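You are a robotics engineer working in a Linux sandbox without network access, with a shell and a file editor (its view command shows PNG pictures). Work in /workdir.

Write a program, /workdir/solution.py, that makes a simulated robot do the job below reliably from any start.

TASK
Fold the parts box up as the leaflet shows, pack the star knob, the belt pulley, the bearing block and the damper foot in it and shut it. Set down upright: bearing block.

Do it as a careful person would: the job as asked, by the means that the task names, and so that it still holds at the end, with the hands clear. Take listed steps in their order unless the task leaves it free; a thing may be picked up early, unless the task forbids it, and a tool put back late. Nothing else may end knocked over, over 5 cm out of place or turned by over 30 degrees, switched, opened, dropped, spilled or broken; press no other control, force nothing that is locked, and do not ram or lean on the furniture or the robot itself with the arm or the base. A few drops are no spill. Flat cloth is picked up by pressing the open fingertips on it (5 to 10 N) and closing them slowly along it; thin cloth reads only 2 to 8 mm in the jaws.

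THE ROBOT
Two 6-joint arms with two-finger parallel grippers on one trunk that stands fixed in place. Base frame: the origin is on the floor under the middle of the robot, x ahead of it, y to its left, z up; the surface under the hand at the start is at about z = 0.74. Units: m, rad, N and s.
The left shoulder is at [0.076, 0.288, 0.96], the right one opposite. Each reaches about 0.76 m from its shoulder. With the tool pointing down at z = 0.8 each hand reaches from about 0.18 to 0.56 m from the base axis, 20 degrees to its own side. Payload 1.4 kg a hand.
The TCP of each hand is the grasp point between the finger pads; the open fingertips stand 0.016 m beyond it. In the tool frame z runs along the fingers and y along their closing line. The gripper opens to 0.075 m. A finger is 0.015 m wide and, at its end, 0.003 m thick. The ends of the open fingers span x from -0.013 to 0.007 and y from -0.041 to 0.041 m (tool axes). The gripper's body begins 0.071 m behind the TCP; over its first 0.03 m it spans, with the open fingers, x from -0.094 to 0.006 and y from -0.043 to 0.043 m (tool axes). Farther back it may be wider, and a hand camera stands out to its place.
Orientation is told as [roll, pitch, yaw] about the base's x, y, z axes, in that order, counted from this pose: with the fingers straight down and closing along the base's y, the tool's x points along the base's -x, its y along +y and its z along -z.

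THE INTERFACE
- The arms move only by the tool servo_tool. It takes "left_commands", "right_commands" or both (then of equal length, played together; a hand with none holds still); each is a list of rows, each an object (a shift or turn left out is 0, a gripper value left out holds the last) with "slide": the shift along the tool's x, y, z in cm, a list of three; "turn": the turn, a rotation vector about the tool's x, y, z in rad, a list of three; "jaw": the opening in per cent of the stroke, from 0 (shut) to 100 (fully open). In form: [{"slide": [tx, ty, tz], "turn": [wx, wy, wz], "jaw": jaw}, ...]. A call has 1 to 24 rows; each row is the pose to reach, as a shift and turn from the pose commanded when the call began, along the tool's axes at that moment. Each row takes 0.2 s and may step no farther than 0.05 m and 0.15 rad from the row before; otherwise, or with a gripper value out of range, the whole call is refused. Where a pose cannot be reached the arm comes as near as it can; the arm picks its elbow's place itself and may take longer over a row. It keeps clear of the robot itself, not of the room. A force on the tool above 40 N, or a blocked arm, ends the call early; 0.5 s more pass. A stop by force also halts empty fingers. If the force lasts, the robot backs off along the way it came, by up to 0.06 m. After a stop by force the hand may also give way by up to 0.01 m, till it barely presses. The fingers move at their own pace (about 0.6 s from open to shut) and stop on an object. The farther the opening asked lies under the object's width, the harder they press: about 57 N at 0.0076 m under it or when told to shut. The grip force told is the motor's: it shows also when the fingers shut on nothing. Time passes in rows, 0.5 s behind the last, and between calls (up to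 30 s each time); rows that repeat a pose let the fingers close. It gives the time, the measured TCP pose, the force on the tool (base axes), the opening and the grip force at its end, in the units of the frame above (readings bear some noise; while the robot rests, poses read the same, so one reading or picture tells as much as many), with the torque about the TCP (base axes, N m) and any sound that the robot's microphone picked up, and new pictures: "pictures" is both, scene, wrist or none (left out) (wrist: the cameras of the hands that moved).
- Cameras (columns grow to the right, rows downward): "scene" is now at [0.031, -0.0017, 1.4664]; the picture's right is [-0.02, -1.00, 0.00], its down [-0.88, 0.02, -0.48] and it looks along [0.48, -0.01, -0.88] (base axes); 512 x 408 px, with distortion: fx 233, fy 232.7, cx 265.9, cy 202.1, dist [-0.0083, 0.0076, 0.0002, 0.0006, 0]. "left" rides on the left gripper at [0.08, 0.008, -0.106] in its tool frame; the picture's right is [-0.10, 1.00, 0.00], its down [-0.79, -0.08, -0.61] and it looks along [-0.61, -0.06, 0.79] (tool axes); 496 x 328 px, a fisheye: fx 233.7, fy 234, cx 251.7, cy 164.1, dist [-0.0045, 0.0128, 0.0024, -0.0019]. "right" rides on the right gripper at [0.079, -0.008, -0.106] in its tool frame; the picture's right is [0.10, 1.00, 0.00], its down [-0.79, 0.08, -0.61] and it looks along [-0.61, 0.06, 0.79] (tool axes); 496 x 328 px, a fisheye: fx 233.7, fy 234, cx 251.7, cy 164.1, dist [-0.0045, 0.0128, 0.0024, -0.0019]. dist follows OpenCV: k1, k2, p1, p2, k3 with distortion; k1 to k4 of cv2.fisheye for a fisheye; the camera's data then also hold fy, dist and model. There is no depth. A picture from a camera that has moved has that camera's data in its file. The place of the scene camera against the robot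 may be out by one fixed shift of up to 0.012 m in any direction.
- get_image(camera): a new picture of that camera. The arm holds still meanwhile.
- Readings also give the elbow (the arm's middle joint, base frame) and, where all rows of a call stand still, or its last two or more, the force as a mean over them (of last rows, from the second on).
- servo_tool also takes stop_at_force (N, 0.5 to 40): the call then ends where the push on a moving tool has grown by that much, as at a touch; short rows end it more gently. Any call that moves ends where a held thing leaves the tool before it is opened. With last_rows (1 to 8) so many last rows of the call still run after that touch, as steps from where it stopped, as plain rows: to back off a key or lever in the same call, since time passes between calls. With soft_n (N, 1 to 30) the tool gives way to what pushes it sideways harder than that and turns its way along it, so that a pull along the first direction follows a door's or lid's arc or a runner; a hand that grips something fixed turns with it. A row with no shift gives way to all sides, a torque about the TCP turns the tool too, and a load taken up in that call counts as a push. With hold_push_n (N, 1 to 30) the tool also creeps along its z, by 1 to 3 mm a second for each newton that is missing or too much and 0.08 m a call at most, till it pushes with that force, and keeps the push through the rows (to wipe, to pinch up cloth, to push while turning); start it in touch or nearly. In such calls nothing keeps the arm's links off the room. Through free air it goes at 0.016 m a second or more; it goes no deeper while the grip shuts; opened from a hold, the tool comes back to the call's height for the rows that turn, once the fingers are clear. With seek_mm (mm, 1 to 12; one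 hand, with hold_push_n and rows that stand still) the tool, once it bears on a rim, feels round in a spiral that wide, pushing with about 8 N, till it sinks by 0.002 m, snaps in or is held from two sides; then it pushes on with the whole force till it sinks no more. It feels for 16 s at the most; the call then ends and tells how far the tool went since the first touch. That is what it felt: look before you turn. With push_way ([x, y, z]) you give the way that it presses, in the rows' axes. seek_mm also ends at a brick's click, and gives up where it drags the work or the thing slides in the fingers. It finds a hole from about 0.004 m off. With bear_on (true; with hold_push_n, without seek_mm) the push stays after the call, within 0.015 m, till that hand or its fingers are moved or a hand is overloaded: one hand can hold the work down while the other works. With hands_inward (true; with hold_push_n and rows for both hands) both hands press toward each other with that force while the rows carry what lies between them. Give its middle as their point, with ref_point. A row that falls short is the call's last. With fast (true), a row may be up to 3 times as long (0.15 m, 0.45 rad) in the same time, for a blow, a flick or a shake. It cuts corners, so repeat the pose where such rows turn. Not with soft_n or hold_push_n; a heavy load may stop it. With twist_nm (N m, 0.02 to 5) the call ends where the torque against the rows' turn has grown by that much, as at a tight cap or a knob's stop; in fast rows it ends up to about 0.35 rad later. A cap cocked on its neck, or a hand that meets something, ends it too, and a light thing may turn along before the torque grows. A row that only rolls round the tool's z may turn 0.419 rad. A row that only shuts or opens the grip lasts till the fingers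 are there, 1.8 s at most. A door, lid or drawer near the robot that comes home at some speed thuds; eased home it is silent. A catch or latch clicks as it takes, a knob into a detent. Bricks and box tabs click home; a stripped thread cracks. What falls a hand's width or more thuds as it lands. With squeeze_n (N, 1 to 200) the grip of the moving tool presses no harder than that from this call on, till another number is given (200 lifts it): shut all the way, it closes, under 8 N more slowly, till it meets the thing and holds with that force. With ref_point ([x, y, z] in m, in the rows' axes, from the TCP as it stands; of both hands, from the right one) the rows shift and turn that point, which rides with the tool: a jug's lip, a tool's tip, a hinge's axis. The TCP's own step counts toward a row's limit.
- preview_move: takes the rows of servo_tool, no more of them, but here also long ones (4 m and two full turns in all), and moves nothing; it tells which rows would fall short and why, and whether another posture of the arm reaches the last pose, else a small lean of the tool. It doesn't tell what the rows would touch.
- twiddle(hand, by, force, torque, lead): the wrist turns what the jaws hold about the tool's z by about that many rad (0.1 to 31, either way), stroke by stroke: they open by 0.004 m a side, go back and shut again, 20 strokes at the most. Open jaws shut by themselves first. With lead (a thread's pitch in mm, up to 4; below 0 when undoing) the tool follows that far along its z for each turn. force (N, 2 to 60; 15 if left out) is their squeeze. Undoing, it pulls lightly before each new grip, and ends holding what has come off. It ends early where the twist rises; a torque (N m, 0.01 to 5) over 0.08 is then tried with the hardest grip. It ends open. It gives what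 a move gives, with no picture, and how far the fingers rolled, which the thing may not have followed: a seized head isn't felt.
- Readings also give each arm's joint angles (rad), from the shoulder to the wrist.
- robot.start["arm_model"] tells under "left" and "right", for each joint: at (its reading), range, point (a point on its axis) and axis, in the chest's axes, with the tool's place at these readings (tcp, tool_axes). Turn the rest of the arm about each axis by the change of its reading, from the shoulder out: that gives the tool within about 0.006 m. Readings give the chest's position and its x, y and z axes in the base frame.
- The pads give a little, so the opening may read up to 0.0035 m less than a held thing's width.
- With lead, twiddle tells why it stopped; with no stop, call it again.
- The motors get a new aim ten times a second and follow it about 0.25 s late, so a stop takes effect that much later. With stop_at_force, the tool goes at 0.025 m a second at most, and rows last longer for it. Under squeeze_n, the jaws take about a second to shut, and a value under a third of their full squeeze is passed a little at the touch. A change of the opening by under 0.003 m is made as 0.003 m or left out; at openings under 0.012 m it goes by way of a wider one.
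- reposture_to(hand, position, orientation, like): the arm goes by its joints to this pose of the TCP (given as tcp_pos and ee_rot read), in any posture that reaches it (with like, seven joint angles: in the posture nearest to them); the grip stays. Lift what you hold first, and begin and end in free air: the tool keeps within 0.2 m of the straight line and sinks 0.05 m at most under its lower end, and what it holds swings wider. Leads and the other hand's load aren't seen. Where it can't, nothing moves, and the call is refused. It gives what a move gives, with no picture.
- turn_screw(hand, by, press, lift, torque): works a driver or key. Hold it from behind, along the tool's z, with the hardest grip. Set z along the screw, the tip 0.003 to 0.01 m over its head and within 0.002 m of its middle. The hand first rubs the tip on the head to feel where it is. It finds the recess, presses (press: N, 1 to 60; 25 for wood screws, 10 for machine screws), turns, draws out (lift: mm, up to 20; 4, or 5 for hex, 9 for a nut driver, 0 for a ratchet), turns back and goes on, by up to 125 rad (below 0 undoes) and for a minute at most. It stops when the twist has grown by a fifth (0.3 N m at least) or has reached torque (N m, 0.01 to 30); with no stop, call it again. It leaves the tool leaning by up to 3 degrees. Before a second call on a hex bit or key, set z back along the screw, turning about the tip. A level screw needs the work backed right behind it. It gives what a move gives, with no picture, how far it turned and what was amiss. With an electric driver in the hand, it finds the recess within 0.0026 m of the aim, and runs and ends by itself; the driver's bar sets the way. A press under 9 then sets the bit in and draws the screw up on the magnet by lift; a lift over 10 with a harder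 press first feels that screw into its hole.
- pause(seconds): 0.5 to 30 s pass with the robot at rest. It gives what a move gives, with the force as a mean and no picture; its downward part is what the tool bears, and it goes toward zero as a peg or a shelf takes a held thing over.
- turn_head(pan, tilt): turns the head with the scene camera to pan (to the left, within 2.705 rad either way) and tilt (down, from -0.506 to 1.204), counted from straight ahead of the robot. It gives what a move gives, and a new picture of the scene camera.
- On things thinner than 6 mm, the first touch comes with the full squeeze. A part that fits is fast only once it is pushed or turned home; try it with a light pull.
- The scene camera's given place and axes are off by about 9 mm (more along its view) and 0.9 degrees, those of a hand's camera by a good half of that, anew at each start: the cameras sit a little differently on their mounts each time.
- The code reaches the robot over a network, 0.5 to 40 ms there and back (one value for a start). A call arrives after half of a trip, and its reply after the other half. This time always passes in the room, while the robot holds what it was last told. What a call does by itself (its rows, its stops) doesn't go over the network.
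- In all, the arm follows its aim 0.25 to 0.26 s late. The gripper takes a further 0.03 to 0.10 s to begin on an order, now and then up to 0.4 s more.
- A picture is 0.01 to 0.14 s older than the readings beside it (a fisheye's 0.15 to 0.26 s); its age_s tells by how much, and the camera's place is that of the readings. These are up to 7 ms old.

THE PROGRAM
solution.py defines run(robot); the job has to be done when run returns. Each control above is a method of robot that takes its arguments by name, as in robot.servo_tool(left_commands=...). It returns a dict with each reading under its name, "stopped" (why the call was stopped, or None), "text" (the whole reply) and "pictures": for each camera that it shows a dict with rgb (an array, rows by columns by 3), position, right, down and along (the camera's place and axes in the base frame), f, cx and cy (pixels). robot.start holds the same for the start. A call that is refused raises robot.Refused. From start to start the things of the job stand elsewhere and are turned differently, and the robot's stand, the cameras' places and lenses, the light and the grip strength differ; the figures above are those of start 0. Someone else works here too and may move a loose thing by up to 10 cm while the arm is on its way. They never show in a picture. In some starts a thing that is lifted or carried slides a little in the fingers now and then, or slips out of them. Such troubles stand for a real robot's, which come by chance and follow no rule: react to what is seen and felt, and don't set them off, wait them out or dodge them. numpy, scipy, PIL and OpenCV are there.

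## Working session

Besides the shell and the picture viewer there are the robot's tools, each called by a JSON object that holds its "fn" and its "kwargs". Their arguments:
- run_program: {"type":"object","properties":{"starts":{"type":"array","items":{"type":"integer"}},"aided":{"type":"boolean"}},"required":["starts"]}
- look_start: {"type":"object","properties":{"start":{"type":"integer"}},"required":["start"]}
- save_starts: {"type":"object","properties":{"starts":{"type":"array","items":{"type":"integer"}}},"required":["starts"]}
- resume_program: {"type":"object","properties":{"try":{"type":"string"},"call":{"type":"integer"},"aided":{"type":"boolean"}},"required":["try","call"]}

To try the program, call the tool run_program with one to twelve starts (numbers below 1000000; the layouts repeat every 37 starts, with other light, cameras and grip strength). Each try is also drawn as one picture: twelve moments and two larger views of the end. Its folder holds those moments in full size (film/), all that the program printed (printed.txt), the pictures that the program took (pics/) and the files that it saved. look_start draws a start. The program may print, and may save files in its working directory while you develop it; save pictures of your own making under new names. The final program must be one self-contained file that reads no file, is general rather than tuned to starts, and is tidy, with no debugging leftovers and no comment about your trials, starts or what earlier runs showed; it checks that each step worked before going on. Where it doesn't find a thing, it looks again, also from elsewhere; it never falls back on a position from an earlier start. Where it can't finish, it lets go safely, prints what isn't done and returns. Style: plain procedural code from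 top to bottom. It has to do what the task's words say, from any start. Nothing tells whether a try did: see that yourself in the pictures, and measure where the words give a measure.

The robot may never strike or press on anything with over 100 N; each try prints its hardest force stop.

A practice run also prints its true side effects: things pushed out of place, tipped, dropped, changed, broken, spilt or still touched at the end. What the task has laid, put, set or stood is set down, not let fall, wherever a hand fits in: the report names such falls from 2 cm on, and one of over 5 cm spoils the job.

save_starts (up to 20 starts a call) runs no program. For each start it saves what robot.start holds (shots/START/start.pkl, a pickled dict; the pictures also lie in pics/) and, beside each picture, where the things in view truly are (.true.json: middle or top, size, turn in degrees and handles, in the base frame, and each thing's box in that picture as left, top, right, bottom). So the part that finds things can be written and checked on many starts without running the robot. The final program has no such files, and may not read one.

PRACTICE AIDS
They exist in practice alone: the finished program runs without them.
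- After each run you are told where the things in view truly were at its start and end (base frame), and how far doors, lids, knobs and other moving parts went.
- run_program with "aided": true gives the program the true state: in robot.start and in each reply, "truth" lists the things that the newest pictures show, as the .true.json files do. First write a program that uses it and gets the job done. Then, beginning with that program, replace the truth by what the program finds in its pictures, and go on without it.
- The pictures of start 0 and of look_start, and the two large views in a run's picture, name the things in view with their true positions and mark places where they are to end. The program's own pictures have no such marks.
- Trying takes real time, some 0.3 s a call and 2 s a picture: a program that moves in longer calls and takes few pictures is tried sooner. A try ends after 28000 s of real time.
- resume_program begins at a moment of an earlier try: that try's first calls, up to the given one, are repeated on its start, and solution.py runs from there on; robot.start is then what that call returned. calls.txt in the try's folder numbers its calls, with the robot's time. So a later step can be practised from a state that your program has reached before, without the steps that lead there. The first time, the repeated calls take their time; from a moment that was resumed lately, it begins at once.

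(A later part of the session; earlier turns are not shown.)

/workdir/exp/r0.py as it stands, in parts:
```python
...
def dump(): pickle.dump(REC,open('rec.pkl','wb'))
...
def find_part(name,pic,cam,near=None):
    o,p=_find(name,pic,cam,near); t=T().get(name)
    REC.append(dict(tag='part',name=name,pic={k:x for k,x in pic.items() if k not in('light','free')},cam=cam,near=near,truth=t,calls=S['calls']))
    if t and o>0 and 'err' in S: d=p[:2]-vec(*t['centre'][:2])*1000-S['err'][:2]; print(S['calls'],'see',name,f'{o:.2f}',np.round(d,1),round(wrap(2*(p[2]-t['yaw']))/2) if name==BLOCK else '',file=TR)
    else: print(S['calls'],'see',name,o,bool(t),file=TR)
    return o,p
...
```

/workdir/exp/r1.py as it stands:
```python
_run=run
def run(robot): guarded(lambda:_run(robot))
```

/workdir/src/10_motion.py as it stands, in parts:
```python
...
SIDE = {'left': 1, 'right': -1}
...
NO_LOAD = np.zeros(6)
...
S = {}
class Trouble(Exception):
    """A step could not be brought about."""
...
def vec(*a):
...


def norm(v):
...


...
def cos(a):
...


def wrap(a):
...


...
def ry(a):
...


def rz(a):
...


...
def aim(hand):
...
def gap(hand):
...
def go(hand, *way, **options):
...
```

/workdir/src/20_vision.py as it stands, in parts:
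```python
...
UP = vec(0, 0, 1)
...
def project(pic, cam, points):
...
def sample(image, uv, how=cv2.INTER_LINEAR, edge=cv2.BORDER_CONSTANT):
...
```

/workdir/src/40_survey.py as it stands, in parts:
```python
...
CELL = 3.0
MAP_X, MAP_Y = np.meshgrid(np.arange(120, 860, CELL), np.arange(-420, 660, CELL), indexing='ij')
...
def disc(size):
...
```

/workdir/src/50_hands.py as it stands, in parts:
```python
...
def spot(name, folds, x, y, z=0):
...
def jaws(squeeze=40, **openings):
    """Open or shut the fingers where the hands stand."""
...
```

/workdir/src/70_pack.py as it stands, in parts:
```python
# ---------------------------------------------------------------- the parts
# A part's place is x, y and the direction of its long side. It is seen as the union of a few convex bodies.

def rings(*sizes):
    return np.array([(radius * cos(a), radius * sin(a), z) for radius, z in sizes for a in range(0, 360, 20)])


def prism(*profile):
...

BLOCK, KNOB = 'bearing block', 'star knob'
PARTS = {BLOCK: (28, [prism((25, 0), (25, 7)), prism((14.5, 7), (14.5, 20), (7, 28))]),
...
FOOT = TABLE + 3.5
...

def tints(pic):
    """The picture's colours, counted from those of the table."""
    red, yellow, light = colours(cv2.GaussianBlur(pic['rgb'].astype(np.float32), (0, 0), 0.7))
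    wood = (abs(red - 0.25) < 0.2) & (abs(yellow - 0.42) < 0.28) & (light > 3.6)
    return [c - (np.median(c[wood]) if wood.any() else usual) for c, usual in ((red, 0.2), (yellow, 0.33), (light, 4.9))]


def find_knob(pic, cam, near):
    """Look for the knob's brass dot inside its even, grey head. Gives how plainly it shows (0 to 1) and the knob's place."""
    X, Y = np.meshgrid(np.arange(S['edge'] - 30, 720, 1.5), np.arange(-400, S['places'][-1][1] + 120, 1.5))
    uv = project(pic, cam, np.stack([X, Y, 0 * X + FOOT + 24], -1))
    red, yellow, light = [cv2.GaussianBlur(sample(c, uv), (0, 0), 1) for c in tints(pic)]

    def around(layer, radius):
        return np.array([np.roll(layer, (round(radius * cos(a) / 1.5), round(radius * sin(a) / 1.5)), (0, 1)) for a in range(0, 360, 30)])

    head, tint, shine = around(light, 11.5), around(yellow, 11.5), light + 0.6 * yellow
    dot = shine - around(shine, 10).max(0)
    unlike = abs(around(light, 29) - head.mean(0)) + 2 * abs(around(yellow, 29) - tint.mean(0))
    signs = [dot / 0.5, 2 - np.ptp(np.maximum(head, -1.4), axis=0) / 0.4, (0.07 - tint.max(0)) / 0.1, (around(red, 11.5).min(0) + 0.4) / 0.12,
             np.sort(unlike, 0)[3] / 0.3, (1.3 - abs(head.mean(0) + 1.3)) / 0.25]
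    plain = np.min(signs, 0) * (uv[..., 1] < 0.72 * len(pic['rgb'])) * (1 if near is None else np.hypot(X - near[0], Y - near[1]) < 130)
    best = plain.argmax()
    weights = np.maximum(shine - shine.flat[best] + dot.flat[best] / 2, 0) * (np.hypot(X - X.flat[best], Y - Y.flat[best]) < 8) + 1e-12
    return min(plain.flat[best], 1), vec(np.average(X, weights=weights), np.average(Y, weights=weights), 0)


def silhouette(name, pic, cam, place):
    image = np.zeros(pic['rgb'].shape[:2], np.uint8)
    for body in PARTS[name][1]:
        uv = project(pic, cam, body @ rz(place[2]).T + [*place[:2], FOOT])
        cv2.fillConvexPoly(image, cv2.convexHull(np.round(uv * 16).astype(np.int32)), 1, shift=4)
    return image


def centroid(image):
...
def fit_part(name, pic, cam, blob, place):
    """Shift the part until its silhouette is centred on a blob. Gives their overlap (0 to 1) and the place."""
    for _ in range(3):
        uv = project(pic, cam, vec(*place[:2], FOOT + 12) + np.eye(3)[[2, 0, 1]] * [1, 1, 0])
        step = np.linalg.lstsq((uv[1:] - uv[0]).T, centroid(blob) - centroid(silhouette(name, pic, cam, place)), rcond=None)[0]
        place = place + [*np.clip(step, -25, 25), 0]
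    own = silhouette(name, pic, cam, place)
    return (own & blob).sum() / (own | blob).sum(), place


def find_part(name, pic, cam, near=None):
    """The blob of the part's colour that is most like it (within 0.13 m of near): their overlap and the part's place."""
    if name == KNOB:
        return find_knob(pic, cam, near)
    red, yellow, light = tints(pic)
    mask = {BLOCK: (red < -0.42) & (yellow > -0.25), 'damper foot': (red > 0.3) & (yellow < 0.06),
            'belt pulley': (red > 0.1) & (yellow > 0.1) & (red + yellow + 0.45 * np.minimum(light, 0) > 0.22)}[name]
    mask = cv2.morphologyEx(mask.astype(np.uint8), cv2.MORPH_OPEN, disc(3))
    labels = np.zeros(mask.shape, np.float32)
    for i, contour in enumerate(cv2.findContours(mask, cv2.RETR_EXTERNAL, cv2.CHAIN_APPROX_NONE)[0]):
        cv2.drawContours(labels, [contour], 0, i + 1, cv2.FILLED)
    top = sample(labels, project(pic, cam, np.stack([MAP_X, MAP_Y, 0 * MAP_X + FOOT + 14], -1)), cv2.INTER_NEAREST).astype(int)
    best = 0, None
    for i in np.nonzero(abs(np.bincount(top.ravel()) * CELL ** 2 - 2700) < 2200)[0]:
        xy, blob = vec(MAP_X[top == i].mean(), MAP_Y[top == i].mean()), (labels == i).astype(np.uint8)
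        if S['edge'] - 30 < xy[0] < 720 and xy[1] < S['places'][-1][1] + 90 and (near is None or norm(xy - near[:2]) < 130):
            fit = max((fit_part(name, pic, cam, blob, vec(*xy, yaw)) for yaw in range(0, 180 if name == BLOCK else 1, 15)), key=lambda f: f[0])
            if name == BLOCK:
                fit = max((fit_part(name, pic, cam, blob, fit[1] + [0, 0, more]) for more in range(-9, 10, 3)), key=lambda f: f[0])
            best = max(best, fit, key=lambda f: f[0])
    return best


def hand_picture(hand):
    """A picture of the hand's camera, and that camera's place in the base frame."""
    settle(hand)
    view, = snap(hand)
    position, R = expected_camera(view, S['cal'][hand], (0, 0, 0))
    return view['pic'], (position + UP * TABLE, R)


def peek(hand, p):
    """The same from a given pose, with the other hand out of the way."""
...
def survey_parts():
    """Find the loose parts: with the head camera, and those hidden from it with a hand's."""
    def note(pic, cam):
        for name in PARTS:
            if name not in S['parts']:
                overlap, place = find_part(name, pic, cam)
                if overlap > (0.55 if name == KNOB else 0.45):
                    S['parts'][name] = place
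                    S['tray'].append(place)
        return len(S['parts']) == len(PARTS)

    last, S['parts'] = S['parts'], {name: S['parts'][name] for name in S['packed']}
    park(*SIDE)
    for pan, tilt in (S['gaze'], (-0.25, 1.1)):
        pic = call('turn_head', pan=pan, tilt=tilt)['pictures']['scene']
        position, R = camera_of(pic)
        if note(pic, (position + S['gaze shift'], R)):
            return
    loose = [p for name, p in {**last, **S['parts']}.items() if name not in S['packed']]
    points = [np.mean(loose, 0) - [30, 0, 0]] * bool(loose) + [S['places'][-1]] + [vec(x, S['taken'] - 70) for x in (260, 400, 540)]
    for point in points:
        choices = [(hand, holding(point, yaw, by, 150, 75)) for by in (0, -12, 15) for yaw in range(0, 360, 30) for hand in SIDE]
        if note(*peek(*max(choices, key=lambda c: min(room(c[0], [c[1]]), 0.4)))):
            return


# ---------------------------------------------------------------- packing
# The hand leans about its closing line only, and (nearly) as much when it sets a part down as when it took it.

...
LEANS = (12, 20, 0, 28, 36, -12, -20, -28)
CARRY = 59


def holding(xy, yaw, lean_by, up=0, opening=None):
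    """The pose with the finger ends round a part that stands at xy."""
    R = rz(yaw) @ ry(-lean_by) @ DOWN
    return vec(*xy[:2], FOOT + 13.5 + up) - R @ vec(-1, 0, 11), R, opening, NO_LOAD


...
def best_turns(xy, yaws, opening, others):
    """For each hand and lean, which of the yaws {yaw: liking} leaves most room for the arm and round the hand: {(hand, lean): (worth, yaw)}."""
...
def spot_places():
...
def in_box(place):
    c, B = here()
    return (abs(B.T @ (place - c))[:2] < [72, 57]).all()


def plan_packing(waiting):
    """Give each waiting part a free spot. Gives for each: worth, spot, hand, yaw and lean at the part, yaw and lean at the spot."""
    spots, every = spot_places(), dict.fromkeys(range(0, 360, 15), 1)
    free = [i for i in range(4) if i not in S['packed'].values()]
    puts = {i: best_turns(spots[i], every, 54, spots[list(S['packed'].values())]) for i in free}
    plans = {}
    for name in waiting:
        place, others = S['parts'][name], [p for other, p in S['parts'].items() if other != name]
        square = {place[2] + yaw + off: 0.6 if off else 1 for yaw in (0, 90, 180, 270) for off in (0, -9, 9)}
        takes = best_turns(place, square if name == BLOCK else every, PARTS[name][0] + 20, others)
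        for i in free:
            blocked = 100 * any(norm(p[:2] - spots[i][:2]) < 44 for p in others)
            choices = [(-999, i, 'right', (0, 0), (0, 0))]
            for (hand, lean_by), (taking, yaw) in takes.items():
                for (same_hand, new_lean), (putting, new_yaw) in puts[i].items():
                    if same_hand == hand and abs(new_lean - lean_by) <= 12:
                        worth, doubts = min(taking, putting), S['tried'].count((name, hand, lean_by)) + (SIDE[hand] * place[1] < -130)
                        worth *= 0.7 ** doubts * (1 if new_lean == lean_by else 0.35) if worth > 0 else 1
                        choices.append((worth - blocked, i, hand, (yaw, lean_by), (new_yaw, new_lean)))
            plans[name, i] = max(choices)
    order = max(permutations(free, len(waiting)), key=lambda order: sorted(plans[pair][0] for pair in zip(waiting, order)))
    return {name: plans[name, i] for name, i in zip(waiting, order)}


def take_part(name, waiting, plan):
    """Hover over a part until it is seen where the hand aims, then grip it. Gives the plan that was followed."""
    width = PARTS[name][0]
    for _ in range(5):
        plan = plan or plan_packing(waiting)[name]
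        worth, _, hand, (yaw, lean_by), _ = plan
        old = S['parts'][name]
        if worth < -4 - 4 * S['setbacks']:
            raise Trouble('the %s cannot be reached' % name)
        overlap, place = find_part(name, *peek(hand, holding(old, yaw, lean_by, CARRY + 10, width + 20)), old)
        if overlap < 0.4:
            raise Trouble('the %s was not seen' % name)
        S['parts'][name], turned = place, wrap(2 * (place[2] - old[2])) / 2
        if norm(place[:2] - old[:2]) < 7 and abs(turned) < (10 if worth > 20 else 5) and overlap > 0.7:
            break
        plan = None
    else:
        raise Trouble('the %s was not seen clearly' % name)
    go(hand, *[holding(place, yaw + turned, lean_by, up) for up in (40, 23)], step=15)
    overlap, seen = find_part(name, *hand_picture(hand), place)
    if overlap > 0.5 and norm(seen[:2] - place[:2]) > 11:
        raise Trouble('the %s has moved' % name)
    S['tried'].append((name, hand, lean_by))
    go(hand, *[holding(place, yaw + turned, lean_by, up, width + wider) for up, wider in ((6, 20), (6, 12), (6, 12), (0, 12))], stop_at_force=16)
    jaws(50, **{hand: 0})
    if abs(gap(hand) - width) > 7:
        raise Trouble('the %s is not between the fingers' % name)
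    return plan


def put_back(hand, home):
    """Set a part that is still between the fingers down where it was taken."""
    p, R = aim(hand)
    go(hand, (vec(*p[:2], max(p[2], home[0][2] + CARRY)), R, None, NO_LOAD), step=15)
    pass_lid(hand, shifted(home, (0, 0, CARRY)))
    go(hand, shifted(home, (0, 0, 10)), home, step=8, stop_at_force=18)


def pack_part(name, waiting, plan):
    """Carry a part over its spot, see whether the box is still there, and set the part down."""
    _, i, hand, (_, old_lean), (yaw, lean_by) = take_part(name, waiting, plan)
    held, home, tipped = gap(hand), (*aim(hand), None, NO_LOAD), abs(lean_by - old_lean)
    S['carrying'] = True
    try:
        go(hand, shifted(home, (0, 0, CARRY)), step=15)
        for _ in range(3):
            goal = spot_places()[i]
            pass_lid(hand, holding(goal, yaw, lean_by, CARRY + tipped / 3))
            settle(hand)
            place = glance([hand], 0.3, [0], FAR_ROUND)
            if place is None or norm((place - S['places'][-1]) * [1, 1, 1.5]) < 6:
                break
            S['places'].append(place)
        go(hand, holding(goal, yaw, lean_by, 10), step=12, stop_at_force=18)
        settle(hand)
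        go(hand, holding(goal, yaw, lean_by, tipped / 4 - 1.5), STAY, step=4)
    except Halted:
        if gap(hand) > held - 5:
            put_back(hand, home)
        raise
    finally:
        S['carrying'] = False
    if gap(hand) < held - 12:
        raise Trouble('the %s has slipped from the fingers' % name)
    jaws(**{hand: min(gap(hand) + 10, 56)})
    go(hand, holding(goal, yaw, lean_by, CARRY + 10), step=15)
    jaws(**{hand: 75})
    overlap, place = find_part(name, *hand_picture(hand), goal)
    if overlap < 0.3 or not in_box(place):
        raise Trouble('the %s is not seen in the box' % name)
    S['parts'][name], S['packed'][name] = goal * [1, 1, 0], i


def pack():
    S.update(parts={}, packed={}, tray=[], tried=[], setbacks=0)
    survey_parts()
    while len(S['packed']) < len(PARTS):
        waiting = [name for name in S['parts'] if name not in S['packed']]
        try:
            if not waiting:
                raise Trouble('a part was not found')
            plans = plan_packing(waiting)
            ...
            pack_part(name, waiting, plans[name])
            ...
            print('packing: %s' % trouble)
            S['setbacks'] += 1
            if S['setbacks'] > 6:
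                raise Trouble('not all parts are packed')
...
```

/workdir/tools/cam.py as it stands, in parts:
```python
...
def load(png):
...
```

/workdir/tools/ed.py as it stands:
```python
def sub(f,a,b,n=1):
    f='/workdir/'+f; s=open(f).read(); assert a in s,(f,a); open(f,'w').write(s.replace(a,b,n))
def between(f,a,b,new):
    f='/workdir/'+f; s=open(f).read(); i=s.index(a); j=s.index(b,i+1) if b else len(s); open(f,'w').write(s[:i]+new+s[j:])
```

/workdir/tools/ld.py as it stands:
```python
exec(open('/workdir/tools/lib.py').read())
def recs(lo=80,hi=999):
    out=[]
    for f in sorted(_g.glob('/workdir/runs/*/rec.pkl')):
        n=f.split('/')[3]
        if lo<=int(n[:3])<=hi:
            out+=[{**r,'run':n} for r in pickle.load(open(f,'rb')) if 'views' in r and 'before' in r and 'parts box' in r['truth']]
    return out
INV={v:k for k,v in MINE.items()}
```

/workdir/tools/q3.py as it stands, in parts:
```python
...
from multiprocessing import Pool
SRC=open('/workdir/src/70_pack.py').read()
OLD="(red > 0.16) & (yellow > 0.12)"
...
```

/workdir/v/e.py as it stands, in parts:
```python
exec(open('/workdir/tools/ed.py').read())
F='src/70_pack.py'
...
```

{"fn": "resume_program", "kwargs": {"try": "137_start169", "call": 236, "aided": true}}

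```text
start 169: the program ran to its end; ended at 1041 s after 254 calls; force stops 0; side effects: order knob was dropped, not set down; star knob was let fall 6 cm into its place; picture: runs/141_start169/film.png
truly, at the start (base frame, m): parts box middle [0.425, 0.156, 0.741], turned -101.0 degrees; star knob middle [0.524, -0.111, 0.756], turned 114.0 degrees; parts box inside top [0.426, 0.156, 0.743], turned -101.0 degrees; belt pulley middle [0.495, -0.045, 0.755], turned 114.0 degrees; bearing block middle [0.435, -0.15, 0.758], turned -156.0 degrees; damper foot middle [0.406, -0.085, 0.756], turned 114.0 degrees; parts box right front ear middle [0.311, 0.068, 0.741], turned to -0.0 degrees (shut 90.0, open 0.0); parts box front wall middle [0.333, 0.173, 0.741], turned to -0.0 degrees (shut 90.0, open 0.0); parts box wall top middle [0.309, 0.178, 0.741], turned to -0.0 degrees (shut 90.0, open 0.0); parts box inner wall middle [0.285, 0.183, 0.741], turned to 0.0 degrees (shut 90.0, open 0.0); parts box right side middle [0.404, 0.05, 0.741], turned to 0.0 degrees (shut 90.0, open 0.0); blue t-shirt middle [0.388, -0.349, 0.777], its own corners (two of the hem, then the upper outer ends) [[0.364, -0.378, 0.745], [0.375, -0.319, 0.745], [0.358, -0.26, 0.745], [0.434, -0.395, 0.745]], the middle of its top edge [0.402, -0.322, 0.804], 19% lying open; shirt basket middle [0.38, -0.34, 0.77], turned -90.0 degrees; order tray middle [0.464, -0.098, 0.747], turned 114.0 degrees; parts box left front ear middle [0.351, 0.28, 0.741], turned to -0.0 degrees (shut 90.0, open 0.0); parts box right back ear middle [0.495, 0.033, 0.741], turned to 0.0 degrees (shut 90.0, open 0.0)
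truly, at the end (base frame, m): parts box middle [0.358, 0.116, 0.741], turned -76.0 degrees; star knob middle [0.384, -0.017, 0.752], turned 109.0 degrees; parts box inside top [0.36, 0.117, 0.743], turned -76.0 degrees; belt pulley middle [0.374, 0.162, 0.754], turned 174.0 degrees; bearing block middle [0.346, 0.069, 0.757], turned -165.0 degrees; damper foot middle [0.327, 0.149, 0.755], turned 54.0 degrees; parts box right lid wing middle [0.524, 0.066, 0.825], turned to 60.9 degrees (shut 90.0, open 0.0); order tray middle [0.464, -0.098, 0.747], turned 114.0 degrees; parts box right back ear middle [0.441, 0.073, 0.763], turned to 87.8 degrees (shut 90.0, open 0.0); parts box lid flap middle [0.553, 0.166, 0.873], turned to 63.4 degrees (shut 90.0, open 0.0); parts box right side middle [0.38, 0.033, 0.763], turned to 89.8 degrees (shut 90.0, open 0.0); parts box lid middle [0.509, 0.155, 0.813], turned to 3.0 degrees (shut 90.0, open 0.0); folded blue t-shirt middle [0.355, 0.595, 0.771], turned -89.0 degrees; parts box back wall middle [0.444, 0.138, 0.755], turned to 38.5 degrees (shut 90.0, open 0.0); folded blue t-shirt middle [0.365, 0.599, 0.75], turned -91.0 degrees; parts box left lid wing middle [0.479, 0.24, 0.825], turned to 62.6 degrees (shut 90.0, open 0.0)
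truly, parts that move: parts box right front ear turns from 90 (shut) to 0 (open) degrees: -0 at the start, -28.7 to 148.2 on the way, 89.5 at the end; parts box front wall turns from 90 (shut) to 0 (open) degrees: -0 at the start, -0 to 90.8 on the way, 89.3 at the end; parts box wall top turns from 90 (shut) to 0 (open) degrees: -0 at the start, -0 to 97.3 on the way, 90.9 at the end; parts box inner wall turns from 90 (shut) to 0 (open) degrees: 0 at the start, 0 to 106.9 on the way, 88.1 at the end; parts box right side turns from 90 (shut) to 0 (open) degrees: 0 at the start, 0 to 146.8 on the way, 89.8 at the end; parts box left front ear turns from 90 (shut) to 0 (open) degrees: -0 at the start, -26.3 to 146.3 on the way, 89.6 at the end; parts box right back ear turns from 90 (shut) to 0 (open) degrees: 0 at the start, -28.6 to 149.3 on the way, 87.8 at the end; parts box left side turns from 90 (shut) to 0 (open) degrees: 0 at the start, 0 to 145.4 on the way, 91.6 at the end
258:dam l-20 [0 2] ; 282:bea r12 [0 0] ; 303:bel l28 [-1 -1] ; packing: stopped in row 11 (right hand): the held thing left the tool; the commanded pose is now the measured one
324:; packing: a part was not found
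  return _methods._mean(a, axis=axis, dtype=dtype,
  ret = ret.dtype.type(ret / rcount)
packing: a part was not found
386:; packing: a part was not found
415:; packing: a part was not found
444:; packing: a part was not found
473:; packing: a part was not found
FAIL 490 Trouble('not all parts are packed') [('guarded', 2269), ('job', 2297), ('pack', 1948)]
```

```bash
cd /workdir; cat tools/lib.py | head; cat > tools/k2.py <<'E'
exec(open('/workdir/tools/ld.py').read())
rows=[]
for run in ('137_start169','141_start169'):
    R=pickle.load(open(f'/workdir/runs/{run}/rec.pkl','rb')); ims=[]
    for r in R:
        if r['tag']=='part' and r['name']==KNOB and r['calls']>320 and r['truth'] and len(ims)<6:
            c=vec(*r['truth']['centre'])*1000+[-6,5,0]; uv=project(r['pic'],r['cam'],c[None])[0]
            im=cv2.getRectSubPix(r['pic']['rgb'],(100,100),tuple(map(float,uv))); ims.append(cv2.resize(im,(220,220),interpolation=cv2.INTER_CUBIC)); print(run,r['calls'],r['truth']['tilt'],r['truth']['foot_top_z'],uv.round())
    rows.append(np.hstack(ims+[0*ims[0]]*(6-len(ims))))
cv2.imwrite('/workdir/v/k2.png',np.vstack(rows)[...,::-1])
E
python tools/k2.py
```

```text
import glob as _g, sys, pickle, time
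sys.path.insert(0,'/workdir/tools')
for _f in sorted(_g.glob('/workdir/src/*.py')): exec(compile(open(_f).read(),_f,'exec'))
from mont import mont
def draw(pic,cam,folds,k=2,col=(0,255,0),im=None):
    if im is None: im=cv2.resize(pic['rgb'][...,::-1],None,fx=k,fy=k,interpolation=cv2.INTER_CUBIC)
    ids,m,d=visible_marks(folds,cam[0])
    for mm,dd,h in zip(m,d,MARKS[4][ids]):
        a,b=(project(pic,cam,np.array([mm-dd*h*.4,mm+dd*h*.4]))+.5)*k-.5
        cv2.line(im,tuple((a*16).astype(int)),tuple((b*16).astype(int)),col,1,cv2.LINE_AA,4)
137_start169 326 39 [0.731, 0.781] [289. 187.]
137_start169 327 39 [0.731, 0.781] [220. 179.]
137_start169 330 39 [0.731, 0.781] [337. 114.]
137_start169 334 39 [0.731, 0.781] [159. 144.]
137_start169 338 39 [0.731, 0.781] [293. 219.]
137_start169 341 39 [0.731, 0.781] [320. 120.]
141_start169 326 180 [0.74, 0.764] [298. 219.]
141_start169 327 180 [0.74, 0.764] [240. 204.]
141_start169 330 180 [0.74, 0.764] [384.  29.]
141_start169 334 180 [0.74, 0.764] [145.  58.]
141_start169 338 180 [0.74, 0.764] [280. 164.]
141_start169 341 180 [0.74, 0.764] [309.  36.]
```

View /workdir/v/k2.png

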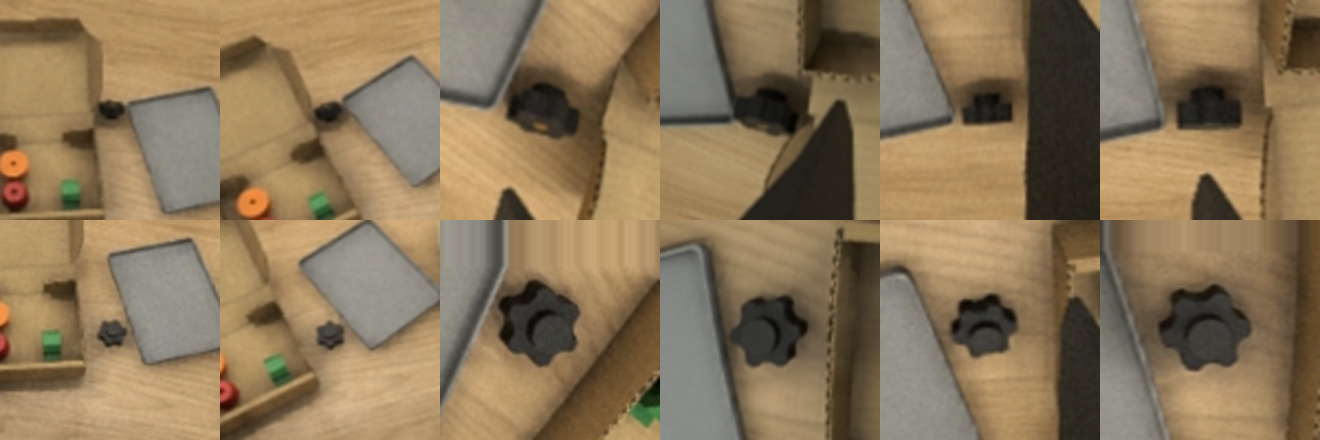

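```bash
cd /workdir; cp src/70_pack.py old/70_pack_141.py; python - <<'E'
exec(open('/workdir/tools/ed.py').read())
f='src/70_pack.py'
between(f,"# A part's place is","def rings","""# A part's place is x, y, yaw and the number of the way in which it lies. It is seen as the union of a few convex bodies.

""")
between(f,"BLOCK, KNOB =","FOOT =",'''def lies(bodies, *ways):
    """The ways in which a part can lie, the first as on the tray.

    Each is given by a spin and a tilt, the yaw after which it looks the same, the grip's width and height, and the turn that rights it.
    """
    for spin, tilt, period, width, height, righting in ways:
        laid = [body @ (ry(tilt) @ rz(spin)).T for body in bodies]
        x, y, z = np.vstack(laid).T
        laid = [body - [x[abs(y) > y.max() - 0.2].mean(), 0, z.min()] for body in laid]
        yield {'bodies': laid, 'period': period, 'width': width, 'height': height, 'righting': righting}


BLOCK, KNOB = 'bearing block', 'star knob'
PARTS = {BLOCK: [*lies([prism((25, 0), (25, 7)), prism((14.5, 7), (14.5, 20), (7, 28))],
                       (0, 0, 180, 28, 13.5, 0), (90, 90, 360, 50, 13.5, 60), (90, 180, 180, 50, 22, 60), (0, 130, 360, 26, 15, 72))],
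         'damper foot': [*lies([rings((21, 0), (21, 5), (14.5, 24))], (0, 0, 1, 41, 13.5, 0), (0, 180, 1, 41, 19, 0), (0, 100, 360, 41, 21, 60))],
         'belt pulley': [*lies([rings((22, 0), (22, 22))], (0, 0, 1, 44, 13.5, 0), (0, 90, 180, 44, 22, 55))],
         KNOB: [*lies([rings((21, 10), (21, 24)), rings((10, 0), (10, 10))], (0, 0, 1, 42, 13.5, 0), (0, 180, 1, 42, 12, 0), (0, 39, 360, 42, 19, 0))]}
''')
sub(f,'''def tints(pic):''','''def lie_of(name, place):
    return PARTS[name][int(place[3])]


def tints(pic):''')
sub(f,"np.average(Y, weights=weights), 0)","np.average(Y, weights=weights), 0, 0)")
sub(f,"    for body in PARTS[name][1]:","    for body in lie_of(name, place)['bodies']:")
sub(f,"[*np.clip(step, -25, 25), 0]","[*np.clip(step, -25, 25), 0, 0]")
between(f,"def find_part(","def hand_picture",'''def fit_blob(name, pic, cam, blob, xy):
    """The best overlap with a blob and the place for it; only a part that may have fallen is tried in other ways of lying."""
    fits = []
    for number, lie in enumerate(PARTS[name][:None if name in S['fallen'] else 1]):
        fit = max((fit_part(name, pic, cam, blob, vec(*xy, yaw, number)) for yaw in range(0, lie['period'], 15)), key=lambda f: f[0])
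        if lie['period'] > 1:
            fit = max((fit_part(name, pic, cam, blob, fit[1] + [0, 0, more, 0]) for more in range(-9, 10, 3)), key=lambda f: f[0])
        fits.append(fit)
    return max(fits, key=lambda f: f[0] - 0.02 * (f[1][3] > 0))


def find_part(name, pic, cam, near=None):
    """The blob of the part's colour that is most like it (within 0.13 m of near): their overlap and the part's place."""
    if name == KNOB and name not in S['fallen']:
        return find_knob(pic, cam, near)
    red, yellow, light = tints(pic)
    mask = {BLOCK: (red < -0.42) & (yellow > -0.25), 'damper foot': (red > 0.3) & (yellow < 0.06), KNOB: (light < -0.8) & (yellow < -0.05),
            'belt pulley': (red > 0.1) & (yellow > 0.1) & (red + yellow + 0.45 * np.minimum(light, 0) > 0.22)}[name]
    mask = cv2.morphologyEx(mask.astype(np.uint8), cv2.MORPH_OPEN, disc(3))
    labels = np.zeros(mask.shape, np.float32)
    for i, contour in enumerate(cv2.findContours(mask, cv2.RETR_EXTERNAL, cv2.CHAIN_APPROX_NONE)[0]):
        cv2.drawContours(labels, [contour], 0, i + 1, cv2.FILLED)
    top = sample(labels, project(pic, cam, np.stack([MAP_X, MAP_Y, 0 * MAP_X + FOOT + 14], -1)), cv2.INTER_NEAREST).astype(int)
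    best = 0, None
    for i in np.nonzero(abs(np.bincount(top.ravel()) * CELL ** 2 - 2700) < 2200)[0]:
        xy = vec(MAP_X[top == i].mean(), MAP_Y[top == i].mean())
        if S['edge'] - 30 < xy[0] < 720 and xy[1] < S['places'][-1][1] + 90 and (near is None or norm(xy - near[:2]) < 130):
            best = max(best, fit_blob(name, pic, cam, (labels == i).astype(np.uint8), xy), key=lambda f: f[0])
    return find_knob(pic, cam, near) if name == KNOB and best[0] < 0.7 else best


''')
sub(f,"np.mean(loose, 0) - [30, 0, 0]]","np.mean(loose, 0)[:2] - [30, 0]]")
sub(f,"(abs(B.T @ (place - c))[:2] < [72, 57]).all()","(abs((place[:2] - c[:2]) @ B[:2, :2]) < [72, 57]).all()")
sub(f,"# The hand leans about its closing line only, and (nearly) as much when it sets a part down as when it took it.",
      "# The hand leans about its closing line only: (nearly) as much when it sets a part down as when it took it, unless it is to right the part.")
between(f,"def plan_packing(","def take_part",'''def ways_to_take(name):
    """For each hand and lean the best grip on a part: worth, hand, yaw, lean, and by how much the lean is to change until it is set down."""
    place, others = S['parts'][name], [p for other, p in S['parts'].items() if other != name]
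    lie = lie_of(name, place)
    if lie['period'] == 1:
        groups = {0: dict.fromkeys(range(0, 360, 15), 1)}
    else:
        groups = {}
        for yaw in range(0, 360, 180 if place[3] else 90):
            groups.setdefault(lie['righting'] * cos(yaw), {}).update({place[2] + yaw + off: 0.6 if off else 1 for off in (0, -9, 9)})
    return [(worth, hand, yaw, lean_by, change) for change, yaws in groups.items()
            for (hand, lean_by), (worth, yaw) in best_turns(place, yaws, lie['width'] + 20, others).items()]


def plan_packing(waiting):
    """Give each waiting part a free spot. Gives for each: worth, spot, hand, yaw and lean at the part, yaw and lean at the spot."""
    spots, every = spot_places(), dict.fromkeys(range(0, 360, 15), 1)
    free = [i for i in range(4) if i not in S['packed'].values()]
    puts = {i: best_turns(spots[i], every, 54, spots[list(S['packed'].values())]) for i in free}
    plans = {}
    for name in waiting:
        takes = ways_to_take(name)
        for i in free:
            blocked = 100 * any(norm(p[:2] - spots[i][:2]) < 44 for other, p in S['parts'].items() if other != name)
            choices = [(-999, i, 'right', (0, 0), (0, 0))]
            for taking, hand, yaw, lean_by, change in takes:
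                doubts = S['tried'].count((name, hand, lean_by)) + (SIDE[hand] * S['parts'][name][1] < -130)
                for (same_hand, new_lean), (putting, new_yaw) in puts[i].items():
                    amiss = abs(new_lean - lean_by - change)
                    if same_hand == hand and (amiss <= 12 or new_lean == lean_by):
                        worth = min(taking, putting)
                        worth *= 0.7 ** doubts * (0.01 if amiss > 12 else 0.35 if amiss else 1) if worth > 0 else 1
                        choices.append((worth - blocked, i, hand, (yaw, lean_by), (new_yaw, new_lean)))
            plans[name, i] = max(choices)
    order = max(permutations(free, len(waiting)), key=lambda order: sorted(plans[pair][0] for pair in zip(waiting, order)))
    return {name: plans[name, i] for name, i in zip(waiting, order)}


''')
between(f,"def take_part","def put_back",'''def take_part(name, waiting, plan):
    """Hover over a part until it is seen where the hand aims, then grip it. Gives the plan that was followed and the grip's height."""
    for _ in range(5):
        plan = plan or plan_packing(waiting)[name]
        worth, _, hand, (yaw, lean_by), _ = plan
        old = S['parts'][name]
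        width, height, period = [lie_of(name, old)[key] for key in ('width', 'height', 'period')]
        if worth < -4 - 4 * S['setbacks']:
            raise Trouble('the %s cannot be reached' % name)
        overlap, place = find_part(name, *peek(hand, holding(old, yaw, lean_by, CARRY + 10, width + 20)), old)
        if overlap < 0.4:
            raise Trouble('the %s was not seen' % name)
        S['parts'][name], turned = place, (place[2] - old[2] + period / 2) % period - period / 2
        if norm(place[:2] - old[:2]) < 7 and abs(turned) < (10 if worth > 20 else 5) + 4 * S['setbacks'] and overlap > 0.7 and place[3] == old[3]:
            break
        plan = None
    else:
        raise Trouble('the %s was not seen clearly' % name)
    go(hand, *[holding(place, yaw + turned, lean_by, up + height - GRIP) for up in (40, 23)], step=15)
    overlap, seen = find_part(name, *hand_picture(hand), place)
    if overlap > 0.5 and norm(seen[:2] - place[:2]) > 11:
        raise Trouble('the %s has moved' % name)
    S['tried'].append((name, hand, lean_by))
    height -= 2.5 * (name in S['fallen'])
    way = [holding(place, yaw + turned, lean_by, up + height - GRIP, width + wider) for up, wider in ((6, 20), (6, 12), (6, 12), (0, 12))]
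    go(hand, *way, stop_at_force=16)
    jaws(50, **{hand: 0})
    if abs(gap(hand) - width) > 7:
        raise Trouble('the %s is not between the fingers' % name)
    return plan, height


''')
sub(f,"CARRY = 59\n","GRIP, CARRY = 13.5, 59\n")
sub(f,"FOOT + 13.5 + up","FOOT + GRIP + up")
sub(f,'''    _, i, hand, (_, old_lean), (yaw, lean_by) = take_part(name, waiting, plan)
    held, home, tipped = gap(hand), (*aim(hand), None, NO_LOAD), abs(lean_by - old_lean)
''','''    (_, i, hand, (old_yaw, old_lean), (yaw, lean_by)), height = take_part(name, waiting, plan)
    held, home, place = gap(hand), (*aim(hand), None, NO_LOAD), S['parts'][name]
    points = np.vstack(lie_of(name, place)['bodies']) - UP * height
    rise = -(points @ (ry(old_lean - lean_by) @ rz(place[2] - old_yaw)).T)[:, 2].min() - GRIP
''')
sub(f,"CARRY + tipped / 3","CARRY + rise")
sub(f,"holding(goal, yaw, lean_by, 10), step=12","holding(goal, yaw, lean_by, rise + 10), step=12")
sub(f,"tipped / 4 - 1.5","rise - 1.5")
sub(f,"min(gap(hand) + 10, 56)","min(gap(hand) + 10, max(held + 6, 56))")
sub(f,'''    if overlap < 0.3 or not in_box(place):
        raise Trouble('the %s is not seen in the box' % name)
    S['parts'][name], S['packed'][name] = goal * [1, 1, 0], i''','''    if overlap < 0.3 or not in_box(place):
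        raise Trouble('the %s is not seen in the box' % name)
    if lie_of(name, place)['righting']:
        raise Trouble('the %s lies on its side' % name)
    S['parts'][name], S['packed'][name] = vec(*goal[:2], 0, 0), i''')
sub(f,"tried=[], setbacks=0)","tried=[], fallen=set(), setbacks=0)")
sub(f,"            S['setbacks'] += 1\n","            S['fallen'] = {name for name, _, _ in S['tried']} - set(S['packed'])\n            S['setbacks'] += 1\n")
sub('exp/r1.py',"round(wrap(2*(p[2]-t['yaw']))/2) if name==BLOCK else ''","round(wrap(2*(p[2]-t['yaw']))/2) if name==BLOCK else '',*(['lie',int(p[3]),'tilt',t['tilt']] if p[3] or t['tilt']>5 else [])") if "name==BLOCK else ''" in open('/workdir/exp/r1.py').read() else sub('exp/r0.py',"round(wrap(2*(p[2]-t['yaw']))/2) if name==BLOCK else ''","round(wrap(2*(p[2]-t['yaw']))/2) if name==BLOCK else '',*(['lie',int(p[3]),'tilt',t['tilt']] if p[3] or t['tilt']>5 else [])")
E
cat > tools/k3.py <<'E'
exec(open('/workdir/tools/ld.py').read())
for run in sys.argv[1:]:
    R=pickle.load(open(f'/workdir/runs/{run}/rec.pkl','rb')); st=[r for r in R if 'state' in r][-1]['state']; S.update(st); S['fallen']=set(PARTS); n=0
    for r in R:
        if r['tag']=='part' and r['name']==KNOB and r['truth'] and n<14:
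            t0=time.time(); o,p=find_part(KNOB,r['pic'],r['cam'],r['near']); n+=1
            print(r['calls'],r['truth']['tilt'],'%.2f'%o,(p[:2]-vec(*r['truth']['centre'][:2])*1000-st['err'][:2]).round(1),p[2:],'%.1fs'%(time.time()-t0))
E
python tools/k3.py 137_start169 141_start169 2>&1 | tail -40
```

```text
238 0 0.98 [ 1.2 -5.2] [0. 0.] 0.4s
307 0 0.82 [-2.4  3.2] [150.   2.] 0.1s
310 0 1.00 [0.4 0.2] [0. 0.] 0.1s
326 39 0.07 [-177.   127.3] [0. 0.] 0.3s
327 39 0.05 [-182.7  133.1] [0. 0.] 0.3s
330 39 0.11 [  13.  -268.7] [0. 0.] 0.2s
334 39 0.11 [-192.9    9.7] [0. 0.] 0.1s
338 39 0.10 [  40.2 -319.8] [0. 0.] 0.3s
341 39 0.71 [-220.8  163.1] [294.   2.] 0.2s
345 39 1.00 [11.6 -3.4] [0. 0.] 0.2s
349 39 0.10 [6.9 3.8] [0. 0.] 0.1s
359 39 0.08 [-258.1 -370.2] [0. 0.] 0.3s
360 39 0.07 [-259.5 -396.8] [0. 0.] 0.2s
363 39 0.05 [ 140.6 -230.8] [0. 0.] 0.3s
238 0 1.00 [ 1.2 -5.1] [0. 0.] 0.3s
307 0 1.00 [2.6 0.2] [0. 0.] 0.1s
310 0 1.00 [0.9 1.6] [0. 0.] 0.1s
326 180 0.06 [-79.2 249.3] [0. 0.] 0.3s
327 180 0.05 [ -72.4 -221.5] [0. 0.] 0.3s
330 180 0.76 [ 2.7 -9.7] [108.   2.] 0.2s
334 180 0.74 [-1.3  2.1] [-9.  2.] 0.1s
338 180 0.14 [ 54.5 102.9] [0. 0.] 0.2s
341 180 0.72 [-104.4  205.8] [201.   2.] 0.2s
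345 180 0.77 [11.3 -6.3] [162.   2.] 0.1s
359 180 0.05 [-183.4  -15.9] [0. 0.] 0.3s
360 180 0.07 [-65.2 196.1] [0. 0.] 0.2s
363 180 0.11 [-84.8  89.1] [0. 0.] 0.1s
367 180 0.09 [149.4 232.5] [0. 0.] 0.2s
```

```bash
cd /workdir; cat > tools/k4.py <<'E'
exec(open('/workdir/tools/ld.py').read())
rows=[]
for run in ('137_start169','141_start169'):
    R=pickle.load(open(f'/workdir/runs/{run}/rec.pkl','rb')); ims=[]
    for r in R:
        if r['tag']=='part' and r['name']==KNOB and r['calls']>320 and r['truth'] and len(ims)<6:
            c=vec(*r['truth']['centre'])*1000+[-6,5,0]; uv=project(r['pic'],r['cam'],c[None])[0]
            red,yellow,light=tints(r['pic']); u,v=uv.round().astype(int)
            print(r['calls'],*['%s %s'%(n,np.percentile(a[v-4:v+5,u-4:u+5],[10,50,90]).round(2).tolist()) for n,a in zip('ryl',(red,yellow,light))])
            m=((light < -0.8) & (yellow < -0.05)).astype(np.uint8)
            im=r['pic']['rgb'].copy(); im[m>0,2]=255
            im=cv2.getRectSubPix(im,(100,100),tuple(map(float,uv))); ims.append(cv2.resize(im,(200,200),interpolation=cv2.INTER_NEAREST))
    rows.append(np.hstack(ims+[0*ims[0]]*(6-len(ims))))
cv2.imwrite('/workdir/v/k2.png',np.vstack(rows)[...,::-1])
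E
python tools/k4.py | cut -c1-150 | sed 's/\([0-9]\.[0-9][0-9]\)[0-9]*/\1/g'
```

```text
326 r [-0.02, 0.06, 0.11] y [-0.12, 0.02, 0.09] l [-1.7, -1.32, -0.47]
327 r [-0.05, 0.02, 0.07] y [-0.12, -0.04, 0.05] l [-1.7, -1.34, -0.42]
330 r [-0.14, -0.11, -0.07] y [-0.28, -0.23, -0.18] l [-1.51, -1.37, -1.22]
334 r [-0.16, -0.13, -0.11] y [-0.29, -0.24, -0.21] l [-1.74, -1.6, -1.53]
338 r [-0.16, -0.13, -0.06] y [-0.27, -0.22, -0.15] l [-1.64, -1.37, -1.16]
341 r [-0.13, -0.1, -0.07] y [-0.26, -0.22, -0.18] l [-1.57, -1.39, -1.28]
326 r [-0.08, -0.04, 0.05] y [-0.21, -0.19, -0.05] l [-1.03, -0.8, -0.54]
327 r [-0.09, -0.05, 0.02] y [-0.23, -0.18, -0.05] l [-0.96, -0.72, -0.17]
330 r [-0.17, -0.15, -0.13] y [-0.3, -0.28, -0.27] l [-0.85, -0.82, -0.79]
334 r [-0.17, -0.16, -0.16] y [-0.3, -0.29, -0.25] l [-1.83, -0.82, -0.79]
338 r [-0.18, -0.16, -0.09] y [-0.28, -0.25, -0.18] l [-1.6, -0.92, -0.63]
341 r [-0.15, -0.13, -0.11] y [-0.28, -0.27, -0.24] l [-1.03, -0.74, -0.71]
```

View /workdir/v/k2.png

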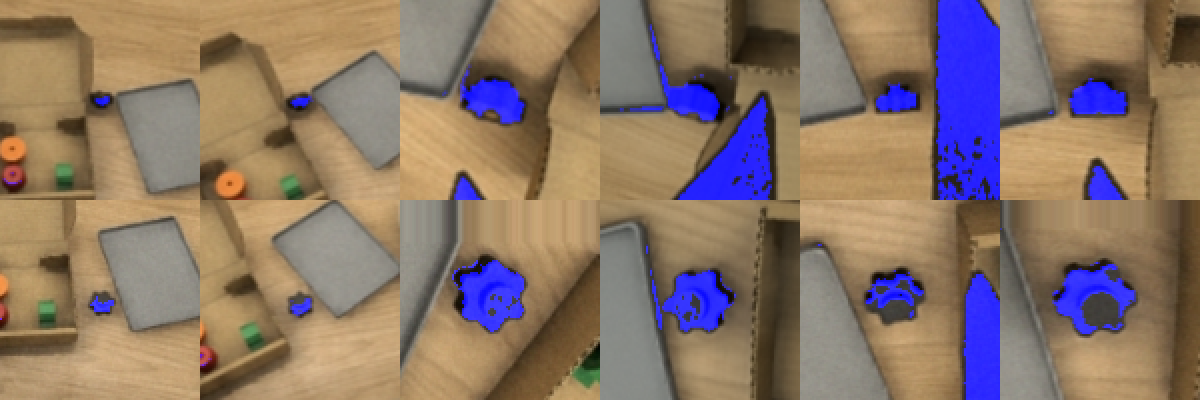

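```bash
cd /workdir; cat > tools/k5.py <<'E'
exec(open('/workdir/tools/ld.py').read())
data=[]
for f in sorted(_g.glob('/workdir/runs/1[34]*/rec.pkl')):
    R=pickle.load(open(f,'rb')); sts=[r for r in R if 'state' in r]
    if not sts or 'err' not in sts[-1]['state']: continue
    st=sts[-1]['state']
    for r in R:
        if r['tag']=='part' and r['name']==KNOB and r['truth'] and (r['truth']['tilt']<3 or r['truth']['tilt']>170):
            data.append(dict(run=f.split('/')[3],calls=r['calls'],pic=r['pic'],cam=r['cam'],near=r['near'],truth=r['truth'],err=st['err'],edge=st['edge'],places=st['places'][-1:]))
pickle.dump(data,open('/workdir/v/knobs.pkl','wb')); print(len(data))
crops=[]
for d in data:
    p=vec(*(vec(*d['truth']['centre'][:2])*1000+d['err'][:2]),0,int(d['truth']['tilt']>170))
    own=silhouette(KNOB,d['pic'],d['cam'],p)
    if own.sum()<50: continue
    u,v=centroid(own).astype(int); k=int(np.sqrt(own.sum())*1.6)
    if u<k or v<k or u+k>own.shape[1] or v+k>own.shape[0]: continue
    crops.append((own[v-k:v+k,u-k:u+k],[t[v-k:v+k,u-k:u+k] for t in tints(d['pic'])],own.shape[0]>400))
def score(a,c,b,sz=3):
    out=[]
    for own,(red,yellow,light),scene in crops:
        m=cv2.morphologyEx((light+a*yellow+c*red<b).astype(np.uint8),cv2.MORPH_OPEN,disc(sz))
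        best=0
        for ct in cv2.findContours(m,cv2.RETR_EXTERNAL,cv2.CHAIN_APPROX_NONE)[0]:
            bl=np.zeros_like(m); cv2.drawContours(bl,[ct],0,1,-1)
            if (bl&own).sum()<10: continue
            sh=np.round(centroid(bl)-centroid(own)).astype(int); o=np.roll(own,sh[::-1],(0,1)); best=max(best,(o&bl).sum()/(o|bl).sum())
        out.append(best)
    return np.array(out)
sc=np.array([c[2] for c in crops]); print(len(crops),sc.sum())
for sz in (3,5):
  for a,c in ((0,0),(0.5,0),(1,0),(1.5,0),(2,0),(1,1),(0,2),(0.5,1)):
    res=[(score(a,c,b,sz),b) for b in np.arange(-1.5,-0.55,0.1)]
    s,b=max(res,key=lambda r:(r[0]>0.7).mean()); print(sz,a,c,'b %.1f'%b,'>.7: %.2f hand %.2f scene %.2f med %.2f'%((s>.7).mean(),(s[~sc]>.7).mean(),(s[sc]>.7).mean(),np.median(s)),'any %.2f'%(np.max([r[0] for r in res],0)>.75).mean())
E
python tools/k5.py
```

```text
219
178 57
3 0 0 b -0.6 >.7: 0.37 hand 0.36 scene 0.39 med 0.57 any 0.57
3 0.5 0 b -0.6 >.7: 0.38 hand 0.27 scene 0.60 med 0.57 any 0.71
3 1 0 b -1.0 >.7: 0.38 hand 0.55 scene 0.04 med 0.55 any 0.82
3 1.5 0 b -1.1 >.7: 0.39 hand 0.55 scene 0.04 med 0.58 any 0.75
3 2 0 b -1.2 >.7: 0.39 hand 0.55 scene 0.04 med 0.55 any 0.70
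3 1 1 b -1.2 >.7: 0.40 hand 0.58 scene 0.02 med 0.55 any 0.72
3 0 2 b -1.1 >.7: 0.38 hand 0.55 scene 0.02 med 0.51 any 0.74
3 0.5 1 b -1.1 >.7: 0.35 hand 0.52 scene 0.00 med 0.51 any 0.72
5 0 0 b -0.6 >.7: 0.33 hand 0.44 scene 0.11 med 0.48 any 0.53
5 0.5 0 b -0.9 >.7: 0.35 hand 0.52 scene 0.00 med 0.50 any 0.57
5 1 0 b -1.0 >.7: 0.36 hand 0.53 scene 0.00 med 0.52 any 0.62
5 1.5 0 b -1.2 >.7: 0.39 hand 0.58 scene 0.00 med 0.62 any 0.65
5 2 0 b -1.2 >.7: 0.39 hand 0.57 scene 0.00 med 0.57 any 0.61
5 1 1 b -1.2 >.7: 0.39 hand 0.57 scene 0.00 med 0.57 any 0.57
5 0 2 b -1.1 >.7: 0.36 hand 0.53 scene 0.00 med 0.49 any 0.58
5 0.5 1 b -1.1 >.7: 0.37 hand 0.55 scene 0.00 med 0.50 any 0.58
```

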